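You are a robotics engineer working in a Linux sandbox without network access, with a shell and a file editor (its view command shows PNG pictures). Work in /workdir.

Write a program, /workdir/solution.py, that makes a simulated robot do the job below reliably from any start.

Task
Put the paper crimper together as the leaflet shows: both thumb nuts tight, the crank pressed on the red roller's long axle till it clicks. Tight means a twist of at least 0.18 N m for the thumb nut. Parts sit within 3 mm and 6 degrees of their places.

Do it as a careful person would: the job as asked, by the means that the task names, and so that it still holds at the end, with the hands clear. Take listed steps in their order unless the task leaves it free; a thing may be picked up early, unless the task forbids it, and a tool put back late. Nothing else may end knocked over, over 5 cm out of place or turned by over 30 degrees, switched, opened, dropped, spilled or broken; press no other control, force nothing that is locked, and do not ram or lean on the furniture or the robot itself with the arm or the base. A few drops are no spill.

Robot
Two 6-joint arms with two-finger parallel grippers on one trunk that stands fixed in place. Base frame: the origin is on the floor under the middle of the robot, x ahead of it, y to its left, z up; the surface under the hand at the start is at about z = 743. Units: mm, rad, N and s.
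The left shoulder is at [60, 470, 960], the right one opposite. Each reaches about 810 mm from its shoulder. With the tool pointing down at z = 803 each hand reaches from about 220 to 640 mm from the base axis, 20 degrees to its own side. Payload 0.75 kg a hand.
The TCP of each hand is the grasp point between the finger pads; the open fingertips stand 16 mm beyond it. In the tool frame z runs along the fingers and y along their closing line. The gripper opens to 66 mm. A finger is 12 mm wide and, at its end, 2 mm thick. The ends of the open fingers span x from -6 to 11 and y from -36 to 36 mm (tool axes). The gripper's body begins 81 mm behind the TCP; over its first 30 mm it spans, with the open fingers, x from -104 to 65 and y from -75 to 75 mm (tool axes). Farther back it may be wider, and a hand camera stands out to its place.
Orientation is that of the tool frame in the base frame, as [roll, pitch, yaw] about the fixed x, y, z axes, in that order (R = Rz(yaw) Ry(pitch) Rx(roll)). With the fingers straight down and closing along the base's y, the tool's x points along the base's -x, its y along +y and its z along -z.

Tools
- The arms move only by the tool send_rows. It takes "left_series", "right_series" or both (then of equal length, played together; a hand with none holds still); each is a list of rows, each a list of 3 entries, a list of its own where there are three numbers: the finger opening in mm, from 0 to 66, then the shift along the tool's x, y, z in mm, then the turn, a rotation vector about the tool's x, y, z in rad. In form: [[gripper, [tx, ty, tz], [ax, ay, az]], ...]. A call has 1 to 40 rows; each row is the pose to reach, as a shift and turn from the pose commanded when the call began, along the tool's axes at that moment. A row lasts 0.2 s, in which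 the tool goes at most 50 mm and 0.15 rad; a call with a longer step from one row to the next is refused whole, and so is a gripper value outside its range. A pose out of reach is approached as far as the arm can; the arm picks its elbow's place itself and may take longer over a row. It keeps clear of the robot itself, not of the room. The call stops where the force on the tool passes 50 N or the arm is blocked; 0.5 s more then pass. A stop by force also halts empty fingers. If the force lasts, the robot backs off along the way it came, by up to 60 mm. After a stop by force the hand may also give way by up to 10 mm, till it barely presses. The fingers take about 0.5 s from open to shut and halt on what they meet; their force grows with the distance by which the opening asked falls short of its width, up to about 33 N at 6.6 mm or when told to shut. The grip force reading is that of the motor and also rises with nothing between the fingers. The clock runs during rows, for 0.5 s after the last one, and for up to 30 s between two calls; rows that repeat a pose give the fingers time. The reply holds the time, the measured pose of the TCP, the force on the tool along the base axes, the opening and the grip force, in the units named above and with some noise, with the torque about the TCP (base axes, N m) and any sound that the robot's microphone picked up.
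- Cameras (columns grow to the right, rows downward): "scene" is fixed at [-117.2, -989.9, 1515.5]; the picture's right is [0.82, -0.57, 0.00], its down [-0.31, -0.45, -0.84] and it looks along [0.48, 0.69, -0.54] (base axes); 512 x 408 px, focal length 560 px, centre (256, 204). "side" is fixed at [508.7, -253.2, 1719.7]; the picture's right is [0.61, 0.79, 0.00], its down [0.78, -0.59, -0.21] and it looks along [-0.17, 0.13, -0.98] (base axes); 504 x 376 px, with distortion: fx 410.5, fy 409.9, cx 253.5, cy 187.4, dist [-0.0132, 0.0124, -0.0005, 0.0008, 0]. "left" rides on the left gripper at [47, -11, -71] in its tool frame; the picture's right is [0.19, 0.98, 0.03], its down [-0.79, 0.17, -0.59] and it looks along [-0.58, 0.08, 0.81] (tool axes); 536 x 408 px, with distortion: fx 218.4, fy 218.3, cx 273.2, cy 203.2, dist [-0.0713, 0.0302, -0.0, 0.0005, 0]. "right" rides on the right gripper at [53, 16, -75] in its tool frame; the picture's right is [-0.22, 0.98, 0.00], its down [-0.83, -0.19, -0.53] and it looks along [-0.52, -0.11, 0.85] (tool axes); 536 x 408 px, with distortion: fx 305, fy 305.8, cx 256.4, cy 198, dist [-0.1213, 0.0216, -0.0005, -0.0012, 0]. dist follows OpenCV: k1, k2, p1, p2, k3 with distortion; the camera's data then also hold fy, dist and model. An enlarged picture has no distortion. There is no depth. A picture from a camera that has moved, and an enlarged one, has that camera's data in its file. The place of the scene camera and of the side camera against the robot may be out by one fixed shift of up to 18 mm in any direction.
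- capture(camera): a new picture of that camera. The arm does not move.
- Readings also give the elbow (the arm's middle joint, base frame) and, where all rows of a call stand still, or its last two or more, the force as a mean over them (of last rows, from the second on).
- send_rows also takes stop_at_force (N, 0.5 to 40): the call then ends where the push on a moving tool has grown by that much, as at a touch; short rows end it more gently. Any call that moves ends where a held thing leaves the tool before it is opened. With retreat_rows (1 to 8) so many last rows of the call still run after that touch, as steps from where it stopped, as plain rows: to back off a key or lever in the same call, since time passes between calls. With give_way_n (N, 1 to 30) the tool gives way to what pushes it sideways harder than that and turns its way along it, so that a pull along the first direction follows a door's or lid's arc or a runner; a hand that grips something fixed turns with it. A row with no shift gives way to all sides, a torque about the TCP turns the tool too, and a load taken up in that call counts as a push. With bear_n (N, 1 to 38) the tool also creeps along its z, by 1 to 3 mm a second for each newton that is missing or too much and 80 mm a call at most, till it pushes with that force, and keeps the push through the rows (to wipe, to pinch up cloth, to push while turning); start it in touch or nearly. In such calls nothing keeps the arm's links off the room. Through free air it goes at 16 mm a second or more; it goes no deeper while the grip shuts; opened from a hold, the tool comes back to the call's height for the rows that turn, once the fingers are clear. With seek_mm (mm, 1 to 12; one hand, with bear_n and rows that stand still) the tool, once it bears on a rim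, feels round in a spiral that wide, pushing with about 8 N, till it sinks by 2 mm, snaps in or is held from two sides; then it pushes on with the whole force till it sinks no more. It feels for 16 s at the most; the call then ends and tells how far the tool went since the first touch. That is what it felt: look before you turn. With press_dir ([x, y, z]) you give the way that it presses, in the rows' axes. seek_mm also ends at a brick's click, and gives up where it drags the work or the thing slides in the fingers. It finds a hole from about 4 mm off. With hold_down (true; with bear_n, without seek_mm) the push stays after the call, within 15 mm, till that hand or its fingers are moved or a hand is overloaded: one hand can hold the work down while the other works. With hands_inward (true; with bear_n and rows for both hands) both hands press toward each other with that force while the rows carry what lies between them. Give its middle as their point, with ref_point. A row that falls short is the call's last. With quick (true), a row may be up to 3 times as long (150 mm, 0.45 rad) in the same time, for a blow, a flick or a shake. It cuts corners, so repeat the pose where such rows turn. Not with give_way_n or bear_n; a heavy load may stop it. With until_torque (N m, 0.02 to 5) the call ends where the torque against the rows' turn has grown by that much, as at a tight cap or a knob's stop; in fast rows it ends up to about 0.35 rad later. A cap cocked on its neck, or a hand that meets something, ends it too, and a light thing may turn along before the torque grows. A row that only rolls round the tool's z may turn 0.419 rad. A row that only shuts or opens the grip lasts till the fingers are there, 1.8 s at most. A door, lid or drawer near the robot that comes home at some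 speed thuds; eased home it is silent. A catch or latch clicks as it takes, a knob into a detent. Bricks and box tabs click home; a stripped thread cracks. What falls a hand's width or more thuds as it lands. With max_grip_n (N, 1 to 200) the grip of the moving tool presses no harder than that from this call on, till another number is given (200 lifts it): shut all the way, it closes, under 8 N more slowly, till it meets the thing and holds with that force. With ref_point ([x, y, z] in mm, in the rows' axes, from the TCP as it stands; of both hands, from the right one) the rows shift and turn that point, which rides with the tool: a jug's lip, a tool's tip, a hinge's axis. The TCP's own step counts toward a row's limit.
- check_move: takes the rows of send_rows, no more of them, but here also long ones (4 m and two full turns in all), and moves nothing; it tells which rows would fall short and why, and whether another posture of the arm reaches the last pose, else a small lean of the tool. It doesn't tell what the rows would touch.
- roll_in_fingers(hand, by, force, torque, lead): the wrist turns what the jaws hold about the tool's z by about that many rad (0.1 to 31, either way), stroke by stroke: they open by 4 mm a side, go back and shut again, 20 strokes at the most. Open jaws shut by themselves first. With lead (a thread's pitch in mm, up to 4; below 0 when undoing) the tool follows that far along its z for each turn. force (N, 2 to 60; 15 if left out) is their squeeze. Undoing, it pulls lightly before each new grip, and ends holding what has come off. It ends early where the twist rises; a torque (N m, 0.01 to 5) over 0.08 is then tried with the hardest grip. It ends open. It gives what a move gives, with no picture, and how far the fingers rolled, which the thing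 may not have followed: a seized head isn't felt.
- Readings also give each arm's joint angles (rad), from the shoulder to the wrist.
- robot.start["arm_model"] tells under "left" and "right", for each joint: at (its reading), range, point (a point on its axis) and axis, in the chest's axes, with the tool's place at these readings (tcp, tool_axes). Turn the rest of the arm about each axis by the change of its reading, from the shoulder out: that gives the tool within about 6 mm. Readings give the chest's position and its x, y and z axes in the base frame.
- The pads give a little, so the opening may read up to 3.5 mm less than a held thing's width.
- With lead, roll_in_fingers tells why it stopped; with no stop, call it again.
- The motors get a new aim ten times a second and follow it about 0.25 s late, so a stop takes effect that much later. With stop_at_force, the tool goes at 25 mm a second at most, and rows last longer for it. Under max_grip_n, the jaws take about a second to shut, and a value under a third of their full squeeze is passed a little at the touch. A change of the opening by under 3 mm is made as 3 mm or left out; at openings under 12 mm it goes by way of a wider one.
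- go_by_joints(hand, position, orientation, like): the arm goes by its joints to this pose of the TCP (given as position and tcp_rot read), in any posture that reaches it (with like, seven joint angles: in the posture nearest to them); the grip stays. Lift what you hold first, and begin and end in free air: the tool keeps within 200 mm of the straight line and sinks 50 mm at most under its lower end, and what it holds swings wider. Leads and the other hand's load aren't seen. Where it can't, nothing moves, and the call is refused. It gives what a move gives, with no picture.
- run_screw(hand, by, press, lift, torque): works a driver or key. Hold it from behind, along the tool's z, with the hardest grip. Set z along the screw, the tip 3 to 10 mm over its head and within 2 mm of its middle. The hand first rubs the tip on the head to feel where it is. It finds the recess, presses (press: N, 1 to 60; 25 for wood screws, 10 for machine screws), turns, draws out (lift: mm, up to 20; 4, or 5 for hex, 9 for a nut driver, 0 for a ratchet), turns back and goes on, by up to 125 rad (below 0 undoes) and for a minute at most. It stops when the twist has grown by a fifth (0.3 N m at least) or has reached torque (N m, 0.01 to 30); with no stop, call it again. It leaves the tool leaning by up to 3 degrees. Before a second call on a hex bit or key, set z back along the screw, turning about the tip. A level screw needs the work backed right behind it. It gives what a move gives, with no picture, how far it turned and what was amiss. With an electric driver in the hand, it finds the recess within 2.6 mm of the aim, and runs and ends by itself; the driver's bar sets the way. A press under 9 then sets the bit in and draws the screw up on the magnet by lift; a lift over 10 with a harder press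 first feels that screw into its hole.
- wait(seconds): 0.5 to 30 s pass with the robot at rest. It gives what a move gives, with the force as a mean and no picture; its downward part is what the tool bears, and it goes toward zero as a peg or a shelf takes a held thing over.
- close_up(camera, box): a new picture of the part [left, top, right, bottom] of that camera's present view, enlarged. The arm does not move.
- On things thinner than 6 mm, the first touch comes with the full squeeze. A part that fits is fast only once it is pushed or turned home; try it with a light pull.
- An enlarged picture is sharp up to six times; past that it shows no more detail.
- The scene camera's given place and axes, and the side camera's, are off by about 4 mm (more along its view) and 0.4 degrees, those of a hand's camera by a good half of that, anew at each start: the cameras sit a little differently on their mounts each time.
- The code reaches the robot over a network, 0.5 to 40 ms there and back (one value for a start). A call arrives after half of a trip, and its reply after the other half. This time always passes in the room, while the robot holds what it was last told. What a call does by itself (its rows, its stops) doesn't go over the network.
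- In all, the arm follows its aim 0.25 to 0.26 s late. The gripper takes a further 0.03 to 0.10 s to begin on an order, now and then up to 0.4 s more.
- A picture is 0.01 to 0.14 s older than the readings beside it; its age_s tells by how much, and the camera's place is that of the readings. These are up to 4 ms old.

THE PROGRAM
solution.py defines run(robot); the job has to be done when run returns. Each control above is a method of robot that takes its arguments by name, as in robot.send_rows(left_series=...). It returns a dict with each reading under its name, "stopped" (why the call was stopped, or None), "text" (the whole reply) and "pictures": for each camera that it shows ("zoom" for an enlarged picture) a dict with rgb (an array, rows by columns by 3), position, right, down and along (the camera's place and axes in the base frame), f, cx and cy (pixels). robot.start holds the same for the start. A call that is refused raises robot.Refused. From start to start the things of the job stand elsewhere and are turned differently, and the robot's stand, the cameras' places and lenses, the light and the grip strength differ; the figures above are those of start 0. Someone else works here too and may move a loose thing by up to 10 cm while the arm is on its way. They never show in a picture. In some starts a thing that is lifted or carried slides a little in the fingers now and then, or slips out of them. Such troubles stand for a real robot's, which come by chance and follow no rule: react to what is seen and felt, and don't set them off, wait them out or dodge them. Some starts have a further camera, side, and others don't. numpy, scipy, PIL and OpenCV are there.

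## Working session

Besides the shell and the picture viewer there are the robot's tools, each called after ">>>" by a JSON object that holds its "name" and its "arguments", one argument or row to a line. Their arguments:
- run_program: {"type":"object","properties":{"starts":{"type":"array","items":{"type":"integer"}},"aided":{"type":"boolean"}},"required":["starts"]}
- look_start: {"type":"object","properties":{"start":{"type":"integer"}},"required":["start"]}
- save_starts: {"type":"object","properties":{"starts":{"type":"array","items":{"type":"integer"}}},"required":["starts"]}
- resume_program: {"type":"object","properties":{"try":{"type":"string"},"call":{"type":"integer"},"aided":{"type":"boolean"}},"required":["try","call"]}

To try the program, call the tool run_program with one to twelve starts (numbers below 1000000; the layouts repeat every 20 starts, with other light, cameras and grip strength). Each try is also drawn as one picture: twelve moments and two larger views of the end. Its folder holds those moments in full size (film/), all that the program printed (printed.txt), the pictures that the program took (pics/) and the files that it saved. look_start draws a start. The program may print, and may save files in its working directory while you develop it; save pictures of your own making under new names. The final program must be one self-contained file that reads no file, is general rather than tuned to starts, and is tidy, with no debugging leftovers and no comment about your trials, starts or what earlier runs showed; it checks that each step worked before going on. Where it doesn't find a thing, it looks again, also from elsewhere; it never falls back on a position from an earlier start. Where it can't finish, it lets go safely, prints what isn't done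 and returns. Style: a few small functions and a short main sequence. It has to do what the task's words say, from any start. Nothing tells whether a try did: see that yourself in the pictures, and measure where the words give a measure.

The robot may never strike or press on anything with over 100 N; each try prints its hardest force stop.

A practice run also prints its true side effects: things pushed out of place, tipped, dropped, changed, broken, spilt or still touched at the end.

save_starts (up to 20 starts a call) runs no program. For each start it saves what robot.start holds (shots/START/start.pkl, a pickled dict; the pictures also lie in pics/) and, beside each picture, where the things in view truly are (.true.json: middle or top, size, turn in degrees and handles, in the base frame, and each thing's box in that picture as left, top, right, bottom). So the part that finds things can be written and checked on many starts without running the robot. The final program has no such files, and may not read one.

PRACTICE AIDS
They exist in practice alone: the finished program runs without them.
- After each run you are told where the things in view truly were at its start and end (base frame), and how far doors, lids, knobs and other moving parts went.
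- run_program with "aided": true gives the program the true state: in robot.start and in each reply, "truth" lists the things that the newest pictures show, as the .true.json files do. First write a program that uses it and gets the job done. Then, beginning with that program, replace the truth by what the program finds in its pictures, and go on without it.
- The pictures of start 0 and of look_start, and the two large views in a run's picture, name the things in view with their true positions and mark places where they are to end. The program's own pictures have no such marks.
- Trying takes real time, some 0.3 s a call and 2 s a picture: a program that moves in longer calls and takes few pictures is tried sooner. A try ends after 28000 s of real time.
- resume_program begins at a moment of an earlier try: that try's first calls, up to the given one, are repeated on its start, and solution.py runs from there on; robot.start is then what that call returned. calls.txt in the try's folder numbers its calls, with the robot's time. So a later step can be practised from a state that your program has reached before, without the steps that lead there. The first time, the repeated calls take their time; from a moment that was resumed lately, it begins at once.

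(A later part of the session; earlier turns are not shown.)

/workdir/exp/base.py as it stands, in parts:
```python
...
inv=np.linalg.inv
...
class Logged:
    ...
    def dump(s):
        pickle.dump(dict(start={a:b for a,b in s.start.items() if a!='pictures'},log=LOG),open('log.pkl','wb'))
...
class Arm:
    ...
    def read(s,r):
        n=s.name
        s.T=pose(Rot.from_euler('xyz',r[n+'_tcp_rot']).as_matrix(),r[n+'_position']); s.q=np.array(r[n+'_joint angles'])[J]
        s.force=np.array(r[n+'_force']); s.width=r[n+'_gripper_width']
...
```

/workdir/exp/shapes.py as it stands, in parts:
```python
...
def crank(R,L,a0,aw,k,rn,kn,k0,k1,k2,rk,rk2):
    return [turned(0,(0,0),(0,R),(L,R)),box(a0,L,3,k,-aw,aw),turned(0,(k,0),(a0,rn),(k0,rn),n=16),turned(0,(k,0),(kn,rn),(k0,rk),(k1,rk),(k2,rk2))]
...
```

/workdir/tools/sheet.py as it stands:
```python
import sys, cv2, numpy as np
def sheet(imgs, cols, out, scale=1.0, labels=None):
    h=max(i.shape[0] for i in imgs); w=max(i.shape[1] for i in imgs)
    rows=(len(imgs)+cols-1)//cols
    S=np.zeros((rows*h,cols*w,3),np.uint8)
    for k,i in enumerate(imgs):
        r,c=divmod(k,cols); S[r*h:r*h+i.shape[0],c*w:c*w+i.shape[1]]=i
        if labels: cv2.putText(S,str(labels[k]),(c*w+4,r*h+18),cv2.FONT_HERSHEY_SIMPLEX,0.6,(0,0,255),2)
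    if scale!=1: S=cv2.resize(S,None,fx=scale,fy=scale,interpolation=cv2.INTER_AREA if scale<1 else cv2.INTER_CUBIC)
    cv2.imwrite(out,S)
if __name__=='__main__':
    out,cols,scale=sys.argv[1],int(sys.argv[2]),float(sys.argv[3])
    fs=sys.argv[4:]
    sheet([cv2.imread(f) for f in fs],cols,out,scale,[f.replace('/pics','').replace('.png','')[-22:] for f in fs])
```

View /workdir/view/a.png

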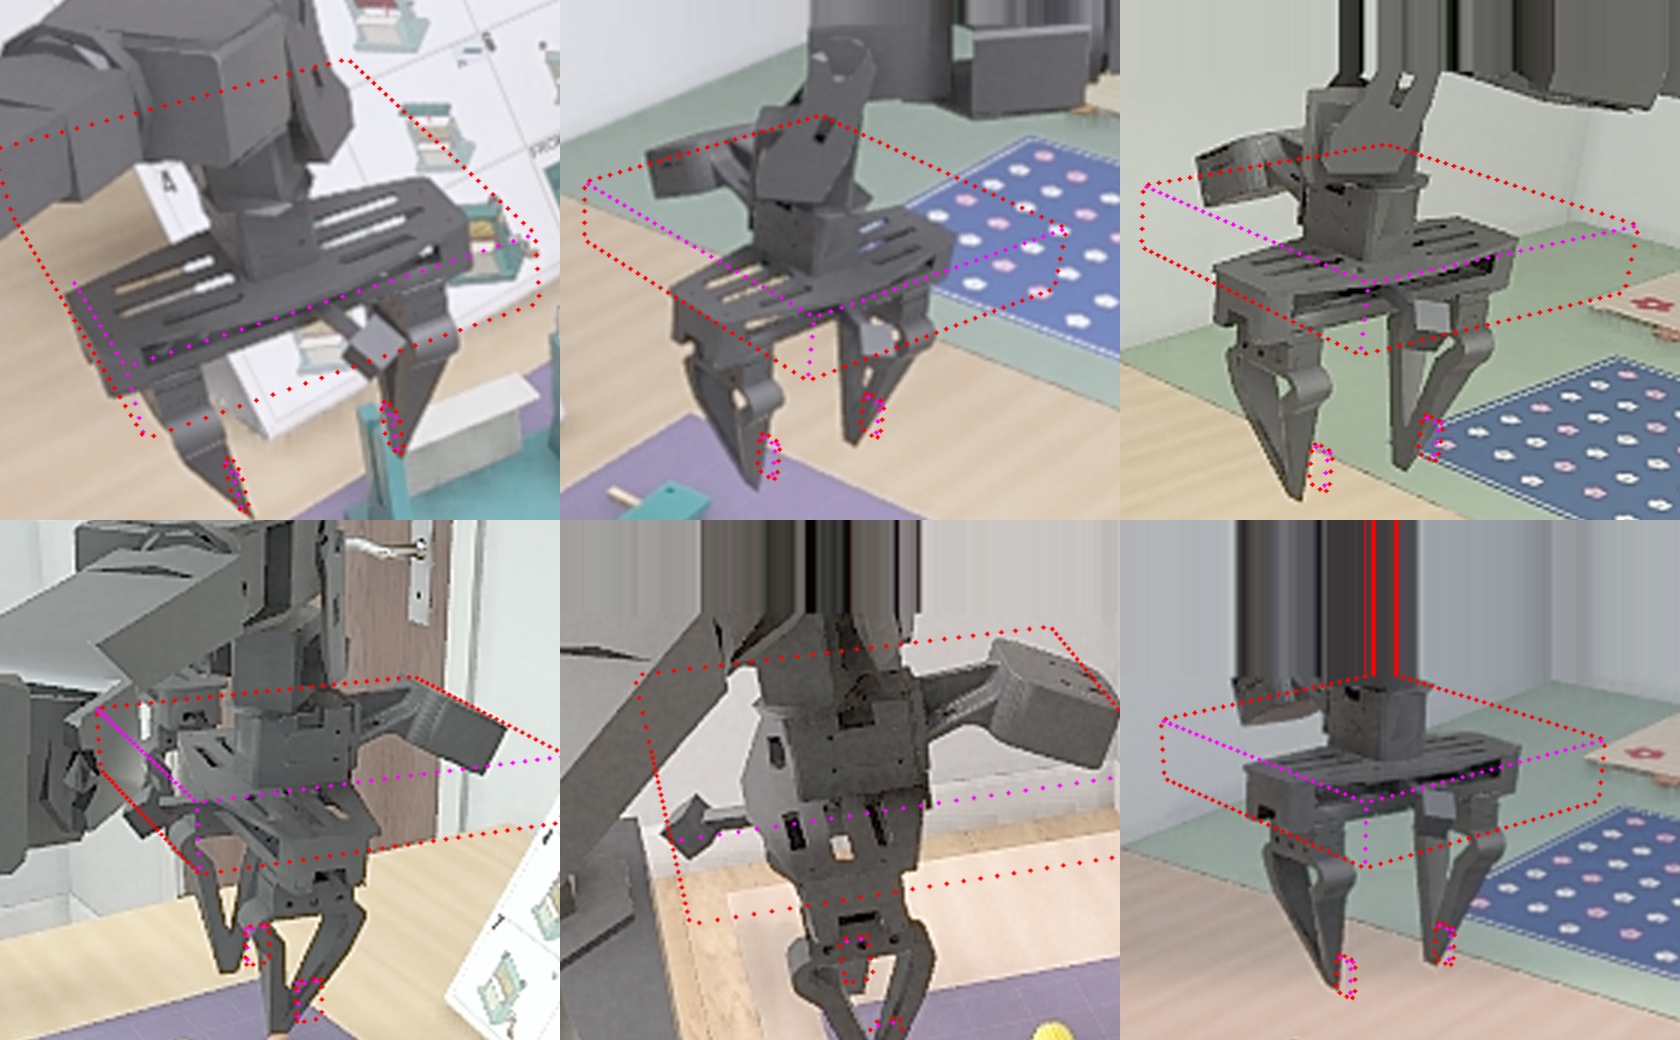

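```bash
cd /workdir && mkdir -p src && cat > src/a_geometry.py <<'E'
"""Assembles the paper crimper: rollers, bearing blocks, bridge, thumb nuts, crank.

Every part has a small solid model whose edges are fitted to the hand cameras' pictures. One Kalman filter turns
these fits into the parts' poses, the kit's size and the arms' own errors. Units: mm, rad, N.
"""
import itertools
from functools import cached_property
from types import SimpleNamespace

import cv2
import numpy as np
from numpy.linalg import inv, norm
from scipy import ndimage
from scipy.spatial import ConvexHull

# ---------------------------------------------------------------------------------------------------- geometry

X, Y, Z = np.eye(3)


def unit(v):
    return v / np.maximum(norm(v, axis=-1, keepdims=True), 1e-9)


def shift(*p):
    T = np.eye(4)
    T[:3, 3] = np.hstack(p)
    return T


def turn(v):
    T = np.eye(4)
    T[:3, :3] = cv2.Rodrigues(np.array(v, float))[0]
    return T


def turn_vector(T):
    return cv2.Rodrigues(np.ascontiguousarray(T[:3, :3]))[0].ravel()


def placed(T, p):
    """The pose with T's orientation at the point p."""
    return shift(p - T[:3, 3]) @ T


def carry(T, points):
    return points @ T[:3, :3].T + T[:3, 3]


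def nudged(T, step):
    return T @ shift(step[:3]) @ turn(step[3:])


def gap(A, B):
    """The shift and turn, along A's own axes, that lead from A to B."""
    D = inv(A) @ B
    return np.r_[D[:3, 3], turn_vector(D)]


def swing(a, b):
    """The least turn that takes the direction a to b."""
    axis = np.cross(a, b)
    return turn(unit(axis) * np.arctan2(norm(axis), np.dot(a, b)))


def heading(v):
    return np.arctan2(v[1], v[0])


def around(count, span=2 * np.pi):
    return np.arange(count) * span / count
E
cat > src/b_shapes.py <<'E'
# ------------------------------------------------------------------------------------------------------ shapes

TEAL, RED, YELLOW, BRASS, ORANGE, BLACK, WHITE, STEEL, HOLE = range(9)


def box(paint, xs, ys, zs):
    return paint, np.array(list(itertools.product(xs, ys, zs)), float)


def lathe(paint, axis, profile, at=(0, 0), sides=20):
    """A solid of revolution about the x (0) or z (2) axis; profile lists (place along the axis, radius)."""
    a = around(sides) + np.pi / sides
    rings = [np.c_[at[0] + r * np.cos(a), at[1] + r * np.sin(a), np.full(sides, h)] for h, r in profile]
    return paint, np.roll(np.vstack(rings), axis + 1, axis=1)


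class Shape:
    """A union of painted convex solids."""

    def __init__(self, solids, spacing=2.5):
        self.spacing = spacing
        self.paints = np.array([paint for paint, _ in solids])
        self.hulls = [ConvexHull(corners) for _, corners in solids]
        self.planes = [np.unique(hull.equations.round(5), axis=0) for hull in self.hulls]
        self.corners = np.vstack([corners for _, corners in solids])
        self.radius = norm(self.corners, axis=1).max()

    def distances(self, points):
        """About how far each point (row) lies outside each solid (column)."""
        return np.stack([(points @ f[:, :3].T + f[:, 3]).max(1) for f in self.planes], 1)

    def entries(self, eye, points, grow=0.0):
        """Where the ray from eye (0) through each point (1) enters each solid; inf where it misses."""
        found = []
        for f in self.planes:
            start, rate = f[:, :3] @ eye + f[:, 3] - grow, (points - eye) @ f[:, :3].T + 1e-12
            t = -start / rate
            first, last = np.where(rate < 0, t, 0).max(1), np.where(rate > 0, t, np.inf).min(1)
            found.append(np.where(first < last, first, np.inf))
        return np.stack(found, 1)

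    @cached_property
    def edges(self):
        """Points along all edges, each with its direction, the normals of its two faces and its solid."""
        rows = []
        for k, hull in enumerate(self.hulls):
            normals = hull.equations[:, :3]
            for (a, corner), b in np.ndenumerate(hull.neighbors):
                if a < b and normals[a] @ normals[b] < 0.9999:
                    p, q = hull.points[np.delete(hull.simplices[a], corner)]
                    n = max(1, round(norm(q - p) / self.spacing))
                    rows += [np.r_[p + (q - p) * (i + 0.5) / n, unit(q - p), normals[a], normals[b], k] for i in range(n)]
        rows = np.array(rows)
        rows = rows[(self.distances(rows[:, :3]) < 0.05).sum(1) == 1]
        return *np.split(rows[:, :12], 4, axis=1), rows[:, 12].astype(int)

    def outline(self, eye):
        """The edge points that show from eye, with their directions, outward normals and paints."""
        points, along, one, other, solid = self.edges
        sight = unit(eye - points)
        a, b = (sight * one).sum(1), (sight * other).sum(1)
        crease = (np.minimum(a, b) > 0.15) & ((one * other).sum(1) < 0.5)
        keep = np.flatnonzero(((a * b < 0) | crease) & (np.abs((sight * along).sum(1)) < 0.97))
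        entries = self.entries(eye, points[keep])
        entries[np.arange(len(keep)), solid[keep]] = np.inf
        keep = keep[entries.min(1) > 1]
        out = unit(np.cross(along[keep], sight[keep]))
        out *= np.sign((out * (one + other)[keep]).sum(1))[:, None]
        return points[keep], along[keep], out, self.paints[solid[keep]]

    def paint_seen(self, eye, points):
        entries = self.entries(eye, points)
        return np.where(np.isfinite(entries.min(1)), self.paints[entries.argmin(1)], -1)


# The kit at its nominal size. In the frame x runs along the rollers to the crank's side, the shelf is at -y.
UPRIGHT_X, STUD_Y, POST_TOP, STUD_TOP, RED_Z, YELLOW_Z = 66.0, 11.9, 112.6, 134.5, 54.0, 84.0
LONG_AXLE, BOARD_THICKNESS = 94.0, 9.0


def frame_shape():
    solids = [box(TEAL, (-79.8, 79.8), (-49.6, 49.6), (0, 11)), box(WHITE, (-52.2, 52.2), (-50.1, -18.8), (64.5, 66)),
              box(WHITE, (-45, 45), (-40, -36.5), (8, 65))]
    for side in (-1, 1):
        xs = (60.2 * side, 71.9 * side)
        stud = ((POST_TOP - 1, 2.9), (STUD_TOP - 0.8, 2.9), (STUD_TOP, 2.2))
        solids += [box(TEAL, xs, (-7, 7), (8, 49.8)), lathe(STEEL, 2, stud, (UPRIGHT_X * side, STUD_Y * side), 12)]
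        for y in (-1, 1):
            flare = [(x, y * width, z) for x in xs for width, z in ((18.3, 49.5), (30.2, 10), (15, 10))]
            solids += [box(TEAL, xs, (4.5 * y, 18.3 * y), (8, POST_TOP)), (TEAL, np.array(flare))]
    return Shape(solids, 3.5)


def roller_shape(paint, axle_end):
    return Shape([lathe(paint, 0, ((-55, 12.5), (-53.5, 14.9), (53.5, 14.9), (55, 12.5))),
                  lathe(STEEL, 0, ((-58, 7), (58, 7)), sides=12), lathe(STEEL, 0, ((-74.5, 4), (axle_end, 4)), sides=12)])


def block_shape():
    flanges = [box(BRASS, (6.7 * side, 9.25 * side), (-8.85, 8.85), (-6.15, 12.15)) for side in (-1, 1)]
    return Shape(flanges + [box(BRASS, (-6.9, 6.9), (-3.85, 3.85), (-12.2, 12.15))], 1.2)


def bridge_shape():
    holes = [lathe(HOLE, 2, ((-4.1, 3.7), (4.1, 3.7)), (UPRIGHT_X * side, STUD_Y * side), 16) for side in (-1, 1)]
    return Shape([box(TEAL, (-78, 78), (-20, 20), (-4, 4))] + holes)


def nut_shape():
    return Shape([lathe(BLACK, 2, ((-3.5, 12.2), (-2.8, 12.9), (6.3, 12.9), (7, 12.2)), sides=40),
                  lathe(BLACK, 2, ((-7, 8), (-2, 8))), lathe(HOLE, 2, ((-7.1, 3.2), (7.1, 3.2)))], 1.5)


def crank_shape():
    """The origin is the hub's middle; its bore opens to -x and the knob stands off along y."""
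    knob = ((13, 5), (15.6, 9), (37.5, 9), (40, 6.5))
    return Shape([lathe(STEEL, 0, ((-10, 9), (10.3, 9))), box(STEEL, (7.4, 10.3), (3, 34), (-5, 5)),
                  lathe(ORANGE, 0, ((7.4, 5), (14, 5)), (34, 0), 12), lathe(ORANGE, 0, knob, (34, 0))], 1.5)
E
cat > src/c_vision.py <<'E'
# ------------------------------------------------------------------------------------------------------ vision

# Weights on log red, green and blue that make a paint stand out from the board and the table.
TINTS = {TEAL: (-1, 1, 0), RED: (1, -1, 0), YELLOW: (0, 1, -1), BRASS: (0.2, 0.8, -1), ORANGE: (1, -0.3, -0.7),
         BLACK: (0, 0, -1)}


class View:
    """A picture without distortion. Poses of shapes are given in its camera's axes."""

    def __init__(self, picture):
        self.rgb = picture["rgb"].astype(np.float32) + 15
        self.size = np.array(self.rgb.shape[1::-1])
        self.f, self.centre = picture["f"], np.array([picture["cx"], picture["cy"]]) - 0.5
        self.logs = np.log(cv2.GaussianBlur(self.rgb, (0, 0), 0.8))

    @cached_property
    def colour_bins(self):
        r, g, b = np.moveaxis(self.logs, 2, 0)
        bins = ((r - g) * 16 + 24, (b - g) * 16 + 24, (self.logs.max(2) - 2.7) * 7)
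        return np.ravel_multi_index([x.astype(int) for x in bins], (48, 48, 21), mode="clip").astype(np.float32)

    def pixels(self, points):
        return self.centre + self.f * points[..., :2] / np.maximum(points[..., 2:], 1e-3)

    def rays(self, pixels):
        return np.concatenate([(pixels - self.centre) / self.f, np.ones(pixels.shape[:-1] + (1,))], -1)

    def holds(self, pixels):
        return ((pixels > 3) & (pixels < self.size - 4)).all(-1)

    def tint(self, paint):
        return self.logs @ np.float32(TINTS[paint])


def sample(image, pixels, how=cv2.INTER_LINEAR):
    return cv2.remap(image, pixels.astype(np.float32), None, how, borderMode=cv2.BORDER_REPLICATE)


def contour(view, shape, T, hidden, most=360):
    """The shape's edge points in the picture, with their normals and the pixels that a mm makes across them."""
    points, along, out, paints = shape.outline(inv(T)[:3, 3])
    keep = np.flatnonzero(view.holds(view.pixels(carry(T, points))) & ~hidden(carry(T, points)))
    shown = len(keep) / max(len(points), 1)
    keep = keep[np.linspace(0, len(keep) - 1, min(most, len(keep))).astype(int)]
    points, along, out = points[keep], along[keep], out[keep]
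    at = view.pixels(carry(T, points))
    tangent = unit(view.pixels(carry(T, points + 0.1 * along)) - at)
    normal = tangent[:, ::-1] * (1, -1)
    gain = 10 * ((view.pixels(carry(T, points + 0.1 * out)) - at) * normal).sum(1)
    return SimpleNamespace(at=at, tangent=tangent, normal=normal * np.sign(gain)[:, None], gain=np.abs(gain), shown=shown,
                           paints=paints[keep], jacobian=np.c_[out, np.cross(points, out)] * np.abs(gain)[:, None])


def across(edge, offsets):
    return edge.at[:, None] + offsets[:, None] * edge.normal[:, None]


def paint_odds(view, shape, T, edge, lines, width):
    """How likely each pixel of the lines shows its edge's paint, by the colours on both sides of the contour."""
    probes = across(edge, np.array([-3 * width - 2, -width - 2, -1.5, 2, width + 3, 3 * width + 4]))
    back = inv(T)
    seen = shape.paint_seen(back[:3, 3], carry(back, view.rays(probes).reshape(-1, 3))).reshape(-1, 6)
    known, asked = (sample(view.colour_bins, p, cv2.INTER_NEAREST).astype(int) for p in (probes, lines))
    odds = np.zeros(asked.shape)
    for paint in np.unique(edge.paints):
        own = edge.paints == paint
        counts = [np.bincount(known[own][side], minlength=48 * 48 * 21) / max(side.sum(), 1)
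                  for side in (seen[own] == paint, seen[own] != paint)]
        blur = (0, 1.5, 1.5, 4) if paint < BLACK else (0, 1, 1, 1)
        inner, outer = ndimage.gaussian_filter(np.reshape(counts, (2, 48, 48, 21)), blur, truncate=3).reshape(2, -1)
        odds[own] = (inner[asked[own]] + 3e-6) / (inner[asked[own]] + outer[asked[own]] + 1e-5)
    return odds, seen[:, 3] != edge.paints


def edge_candidates(view, shape, T, edge, width):
    """Adds to the contour the colour steps that lie across it: their offsets and how well they suit."""
    step = width / 2
    offsets = np.arange(-13, 14) * step
    lines = across(edge, offsets)
    image = cv2.GaussianBlur(view.rgb, (0, 0), max(0.7, 0.35 * width))
    before, on, after = (sample(image, lines + k * width * edge.tangent[:, None]) for k in (-1, 0, 1))
    colours = (before + on + after) / 3
    slope = norm(np.gradient(colours, axis=1), axis=2)
    left, right = np.roll(slope, 1, 1), np.roll(slope, -1, 1)
    peak = (slope >= left) & (slope > right) & (np.abs(offsets) <= 8 * step)
    edge.offsets = offsets + peak * step * 0.5 * (left - right) / np.minimum(left - 2 * slope + right, -1e-6)
    contrast = np.maximum(slope - 0.3 * norm(after - before, axis=2), 0) / colours.mean(2)
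    odds, edge.outer = paint_odds(view, shape, T, edge, lines, width)
    odds = ndimage.uniform_filter1d(odds, 3, axis=1)
    inside, outside = np.roll(odds, 3, 1), np.roll(odds, -3, 1)
    suits = inside * np.where(edge.outer[:, None], 1.03 - outside, 0.25 * outside)
    edge.scores = peak * suits ** 2 * contrast / (contrast + 0.03)


def fit(view, shape, start, expected, spread, hidden, width):
    """Draws the shape from start onto the picture's edges, given the pose expected and its covariance.

    Gives the pose, the information that the edges add, the share of the outline that shows and how much of it is met.
    """
    T, prior, last = start, inv(spread), False
    while True:
        edge = contour(view, shape, T, hidden)
        if len(edge.at) < 15:
            return SimpleNamespace(pose=T, information=0 * prior, shown=0.0, met=0.0)
        finest = max(1.0, 0.25 * np.median(edge.gain))
        width = max(width, finest)
        edge_candidates(view, shape, T, edge, width)
        J, step, off = edge.jacobian, np.zeros(6), gap(expected, T)
        for reach in (2, 1.5, 1, 1, 1, 1):
            pull = edge.scores * np.exp(-0.5 * ((edge.offsets - (J @ step)[:, None]) / (reach * width)) ** 2)
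            support = pull.sum(1) / (pull.sum(1) + 0.1)
            misses = (pull * edge.offsets).sum(1) / (pull.sum(1) + 1e-9)
            weights = support * min(1, 60 / (support.sum() + 1)) / (width * finest)
            information = J.T @ (J * weights[:, None])
            step = np.linalg.solve(information + prior, J.T @ (weights * misses) - prior @ off)
        T = nudged(T, step)
        if last:
            met = (support * edge.outer).sum() / max(edge.outer.sum(), 10)
            return SimpleNamespace(pose=T, information=information, shown=edge.shown, met=met)
        last, width = width == finest, 0.6 * width


def spots(view, paint, radius, allowed, count):
    """The pixels about which a patch of that radius stands out most in the paint's tint."""
    tint = view.tint(paint)
    response = cv2.GaussianBlur(tint, (0, 0), 0.5 * radius) - cv2.GaussianBlur(tint, (0, 0), 1.5 * radius)
    dy, dx = np.gradient(response)
    (yy, xy), xx = np.gradient(dy), np.gradient(dx, axis=1)
    roundness = np.clip(4 * (xx * yy - xy ** 2) / ((xx + yy) ** 2 + 1e-12), 0, 1)
    rows, columns = np.nonzero((response == ndimage.maximum_filter(response, int(1.5 * radius) + 1)) & (response > 0.04))
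    pixels = np.c_[columns, rows].astype(float)
    ranks = (response * (roundness ** 0.5 if paint >= BRASS else 1))[rows, columns] * allowed(pixels)
    return [pixels[k] for k in np.argsort(-ranks)[:count] if ranks[k] > 0.04]


def slide(view, shape, paint, poses, hidden, reach):
    """Shifts each pose across the picture to where the paint's outline suits best; gives them best first."""
    grid = np.array(list(itertools.product(np.linspace(-reach, reach, 21), repeat=2)))
    margin = max(2.0, reach / 10)
    tint, found = cv2.GaussianBlur(view.tint(paint), (0, 0), margin / 2), []
    for T in poses:
        edge, back = contour(view, shape, T, hidden, 150), inv(T)
        inner, outer = edge.at - margin * edge.normal, edge.at + margin * edge.normal
        a, b = (shape.paint_seen(back[:3, 3], carry(back, view.rays(p))) == paint for p in (inner, outer))
        sign = a.astype(float) - b
        if sign.any():
            steps = sample(tint, inner + grid[:, None]) - sample(tint, outer + grid[:, None])
            scores = np.tanh(steps / 0.25) @ sign / (np.abs(sign).sum() + 5)
            middle = edge.at.mean(0)
            found.append((scores.max(), swing(view.rays(middle), view.rays(middle + grid[scores.argmax()])) @ T))
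    return sorted(found, key=lambda item: -item[0])
E
cat > tools/lib.py <<'E'
import glob
_src=''.join(open(f).read()+'\n\n' for f in sorted(glob.glob('/workdir/src/[a-y]_*.py')))
open('/tmp/_lib_src.py','w').write(_src)
exec(compile(_src,'/tmp/_lib_src.py','exec'))
import pickle,sys,time
from sheet import sheet
np.set_printoptions(precision=2,suppress=True,linewidth=200,legacy='1.25')
def campose(p):
    T=np.eye(4); T[:3,:3]=np.array([p['right'],p['down'],p['along']]).T; return placed(turn(turn_vector(T)),np.array(p['position']))
def draw(view,items,z=1,crop=None):
    im=cv2.resize((view.rgb-15).astype(np.uint8)[...,::-1],None,fx=z,fy=z,interpolation=cv2.INTER_CUBIC).copy()
    for k,(M,T) in enumerate(items):
        for u in view.pixels(carry(T,M.outline(inv(T)[:3,3])[0])):
            if np.abs(u).max()<3000: cv2.circle(im,tuple((((u+.5)*z-.5)*16).astype(int)),int(9*z),[(0,0,255),(0,255,0),(255,255,0)][k%3],-1,cv2.LINE_AA,4)
    if crop:
        M,T=items[0]; u=view.pixels(carry(T,M.corners))*z; c=(u.min(0)+u.max(0))/2; h=int(min(np.ptp(u,axis=0).max()*1.15,900*z))
        im=cv2.resize(cv2.getRectSubPix(im,(h,h),tuple(c)),(crop,crop),interpolation=cv2.INTER_AREA)
    return im
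def shots(word,pat='runs/005_*'):
    for d in sorted(glob.glob(pat)):
        D=pickle.load(open(d+'/log.pkl','rb')); n=int(d.split('start')[1])
        s=[t for t in D['start']['truth'] if 'board' in t['name']][0]['size'][0]/840
        last=D['start']
        for e in D['log']:
            if e['call']=='send_rows': last=e['reply']
            if e['call']=='close_up' and word in e['note']['name']:
                yield dict(n=n,s=s,cam=e['args']['camera'],t=e['note'],pic=e['reply']['pictures']['zoom'],read=last,start=D['start'])
E
cat > exp/t7.py <<'E'
import sys; sys.path+=['tools']
from lib import *
from scipy.spatial.transform import Rotation as Rot
I=np.eye(4); Q=np.pi/2
K={'frame':(frame_shape(),TEAL,45,[I],24,2*np.pi,(0,0,30)),'red':(roller_shape(RED,94),RED,18,[I],24,2*np.pi,(0,0,0)),'yellow':(roller_shape(YELLOW,74.5),YELLOW,18,[I],12,np.pi,(0,0,0)),
 'bearing':(block_shape(),BRASS,11,[I,turn(Q*X),turn(-Q*X),turn(Q*Y),turn(-Q*Y)],8,np.pi,(0,0,0)),'bridge':(bridge_shape(),TEAL,25,[I],16,np.pi,(0,0,0)),'nut':(nut_shape(),BLACK,13,[I],1,1,(0,0,0)),
 'crank':(crank_shape(),ORANGE,11,[I,turn(2*Q*X)],16,2*np.pi,(26,34,0))}
fing=Shape([(BLACK,np.array([(x*w,s*y,z) for x in(-1,1) for w,ys,z in((6,(33,36),16),(28,(37,62),-45),(22,(37,62),-78)) for y in ys])) for s in(-1,1)])
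ims=[];lab=[];OUT={}
for word in sys.argv[1:]:
    M,paint,rad,faces,n,span,heart=K[word]; res=[]; t0=time.time()
    for a in shots(word):
        v=View(a['pic']); C=campose(a['pic']); t=a['t']; s=a['s']
        hidden=lambda P: np.zeros(len(P),bool)
        if a['cam']!='scene':
            Tt=np.eye(4); Tt[:3,:3]=Rot.from_euler('xyz',a['read'][a['cam']+'_tcp_rot']).as_matrix(); Tt[:3,3]=a['read'][a['cam']+'_position']; Xm=inv(Tt)@C
            hidden=lambda P: fing.entries(Xm[:3,3],carry(Xm,P*s),2).min(1)<1
        d=norm(C[:3,3]-t['centre'])+(35 if word=='frame' else 0); zc=carry(inv(C),np.array(t['centre']))[2]; r=rad*v.f/zc
        best=None
        exp=v.pixels(carry(inv(C),np.array(t['centre'])))
        for u in spots(v,paint,r,lambda p:~hidden(v.rays(p)*300)*(norm(p-exp,axis=1)<v.f/zc*(30+M.radius*.7)),2):
            p=carry(C,unit(v.rays(u))*d); H=[]
            for F in faces:
                for y in around(n,span):
                    T=inv(C)@shift(p)@turn(y*Z)@F; T[:3,3]/=s; H.append(T@shift(-np.array(heart)))
            for sc,T in slide(v,M,paint,H,hidden,(0.45*M.radius if paint<BRASS else 7)*v.f/zc)[:4]:
                up=(C@T)[2,:3]; S=np.diag([100.]*3+[0]*3); S[3:,3:]=.07**2*np.eye(3)+.3**2*np.outer(up,up)
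                f=fit(v,M,T,T,S,hidden,0.05*M.radius*v.f/zc+1); f.sc=sc
                if best is None or f.met>best.met: best=f
        if best: res.append((best.met,best,v,a,Xm if a['cam']!='scene' else None))
    res.sort(key=lambda r:r[0]); print(word,round((time.time()-t0)/len(res),2),'s',np.array([r[0] for r in res])[[0,1,2,3,4,5,6,7,len(res)//2,-1]],'slide',np.array([r[1].sc for r in res])[[0,1,2,3,4,5,6,7,len(res)//2,-1]])
    pickle.dump([(r[0],r[1].pose,r[3],r[4]) for r in res],open(f'/tmp/fit_{word}.pkl','wb'))
    for m,f,v,a,_ in res[:8]: ims.append(draw(v,[(M,f.pose)],2,240)); lab.append(f"{a['n']}{a['cam'][0]} {m:.2f}")
sheet(ims,8,'view/a.png',1,lab)
E
export OMP_NUM_THREADS=1; time python3 exp/t7.py frame red yellow bearing bridge nut crank
```

```text
frame 0.85 s [0.5  0.63 0.68 0.75 0.75 0.75 0.76 0.76 0.8  0.86] slide [0.39 0.43 0.36 0.73 0.59 0.8  0.71 0.53 0.82 0.44]
red 0.52 s [0.28 0.54 0.63 0.64 0.65 0.66 0.67 0.68 0.7  0.78] slide [0.29 0.58 0.47 0.58 0.64 0.69 0.4  0.47 0.5  0.77]
yellow 0.43 s [0.24 0.24 0.26 0.54 0.6  0.6  0.62 0.62 0.7  0.81] slide [0.23 0.32 0.29 0.48 0.78 0.57 0.3  0.34 0.48 0.58]
bearing 0.27 s [0.25 0.4  0.58 0.6  0.6  0.62 0.63 0.64 0.72 0.84] slide [0.16 0.49 0.57 0.46 0.63 0.38 0.79 0.87 0.82 0.53]
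bridge 0.4 s [0.22 0.31 0.62 0.63 0.66 0.67 0.67 0.69 0.84 0.88] slide [0.24 0.4  0.31 0.31 0.56 0.42 0.52 0.3  0.31 0.22]
nut 0.07 s [0.11 0.12 0.18 0.18 0.21 0.23 0.24 0.26 0.67 0.82] slide [0.17 0.12 0.19 0.26 0.35 0.27 0.41 0.31 0.29 0.4 ]
crank 0.48 s [0.22 0.38 0.49 0.51 0.52 0.52 0.53 0.55 0.64 0.76] slide [0.16 0.48 0.64 0.49 0.78 0.45 0.81 0.77 0.82 0.58]
real	1m58.035s
user	1m56.938s
sys	0m1.005s
```

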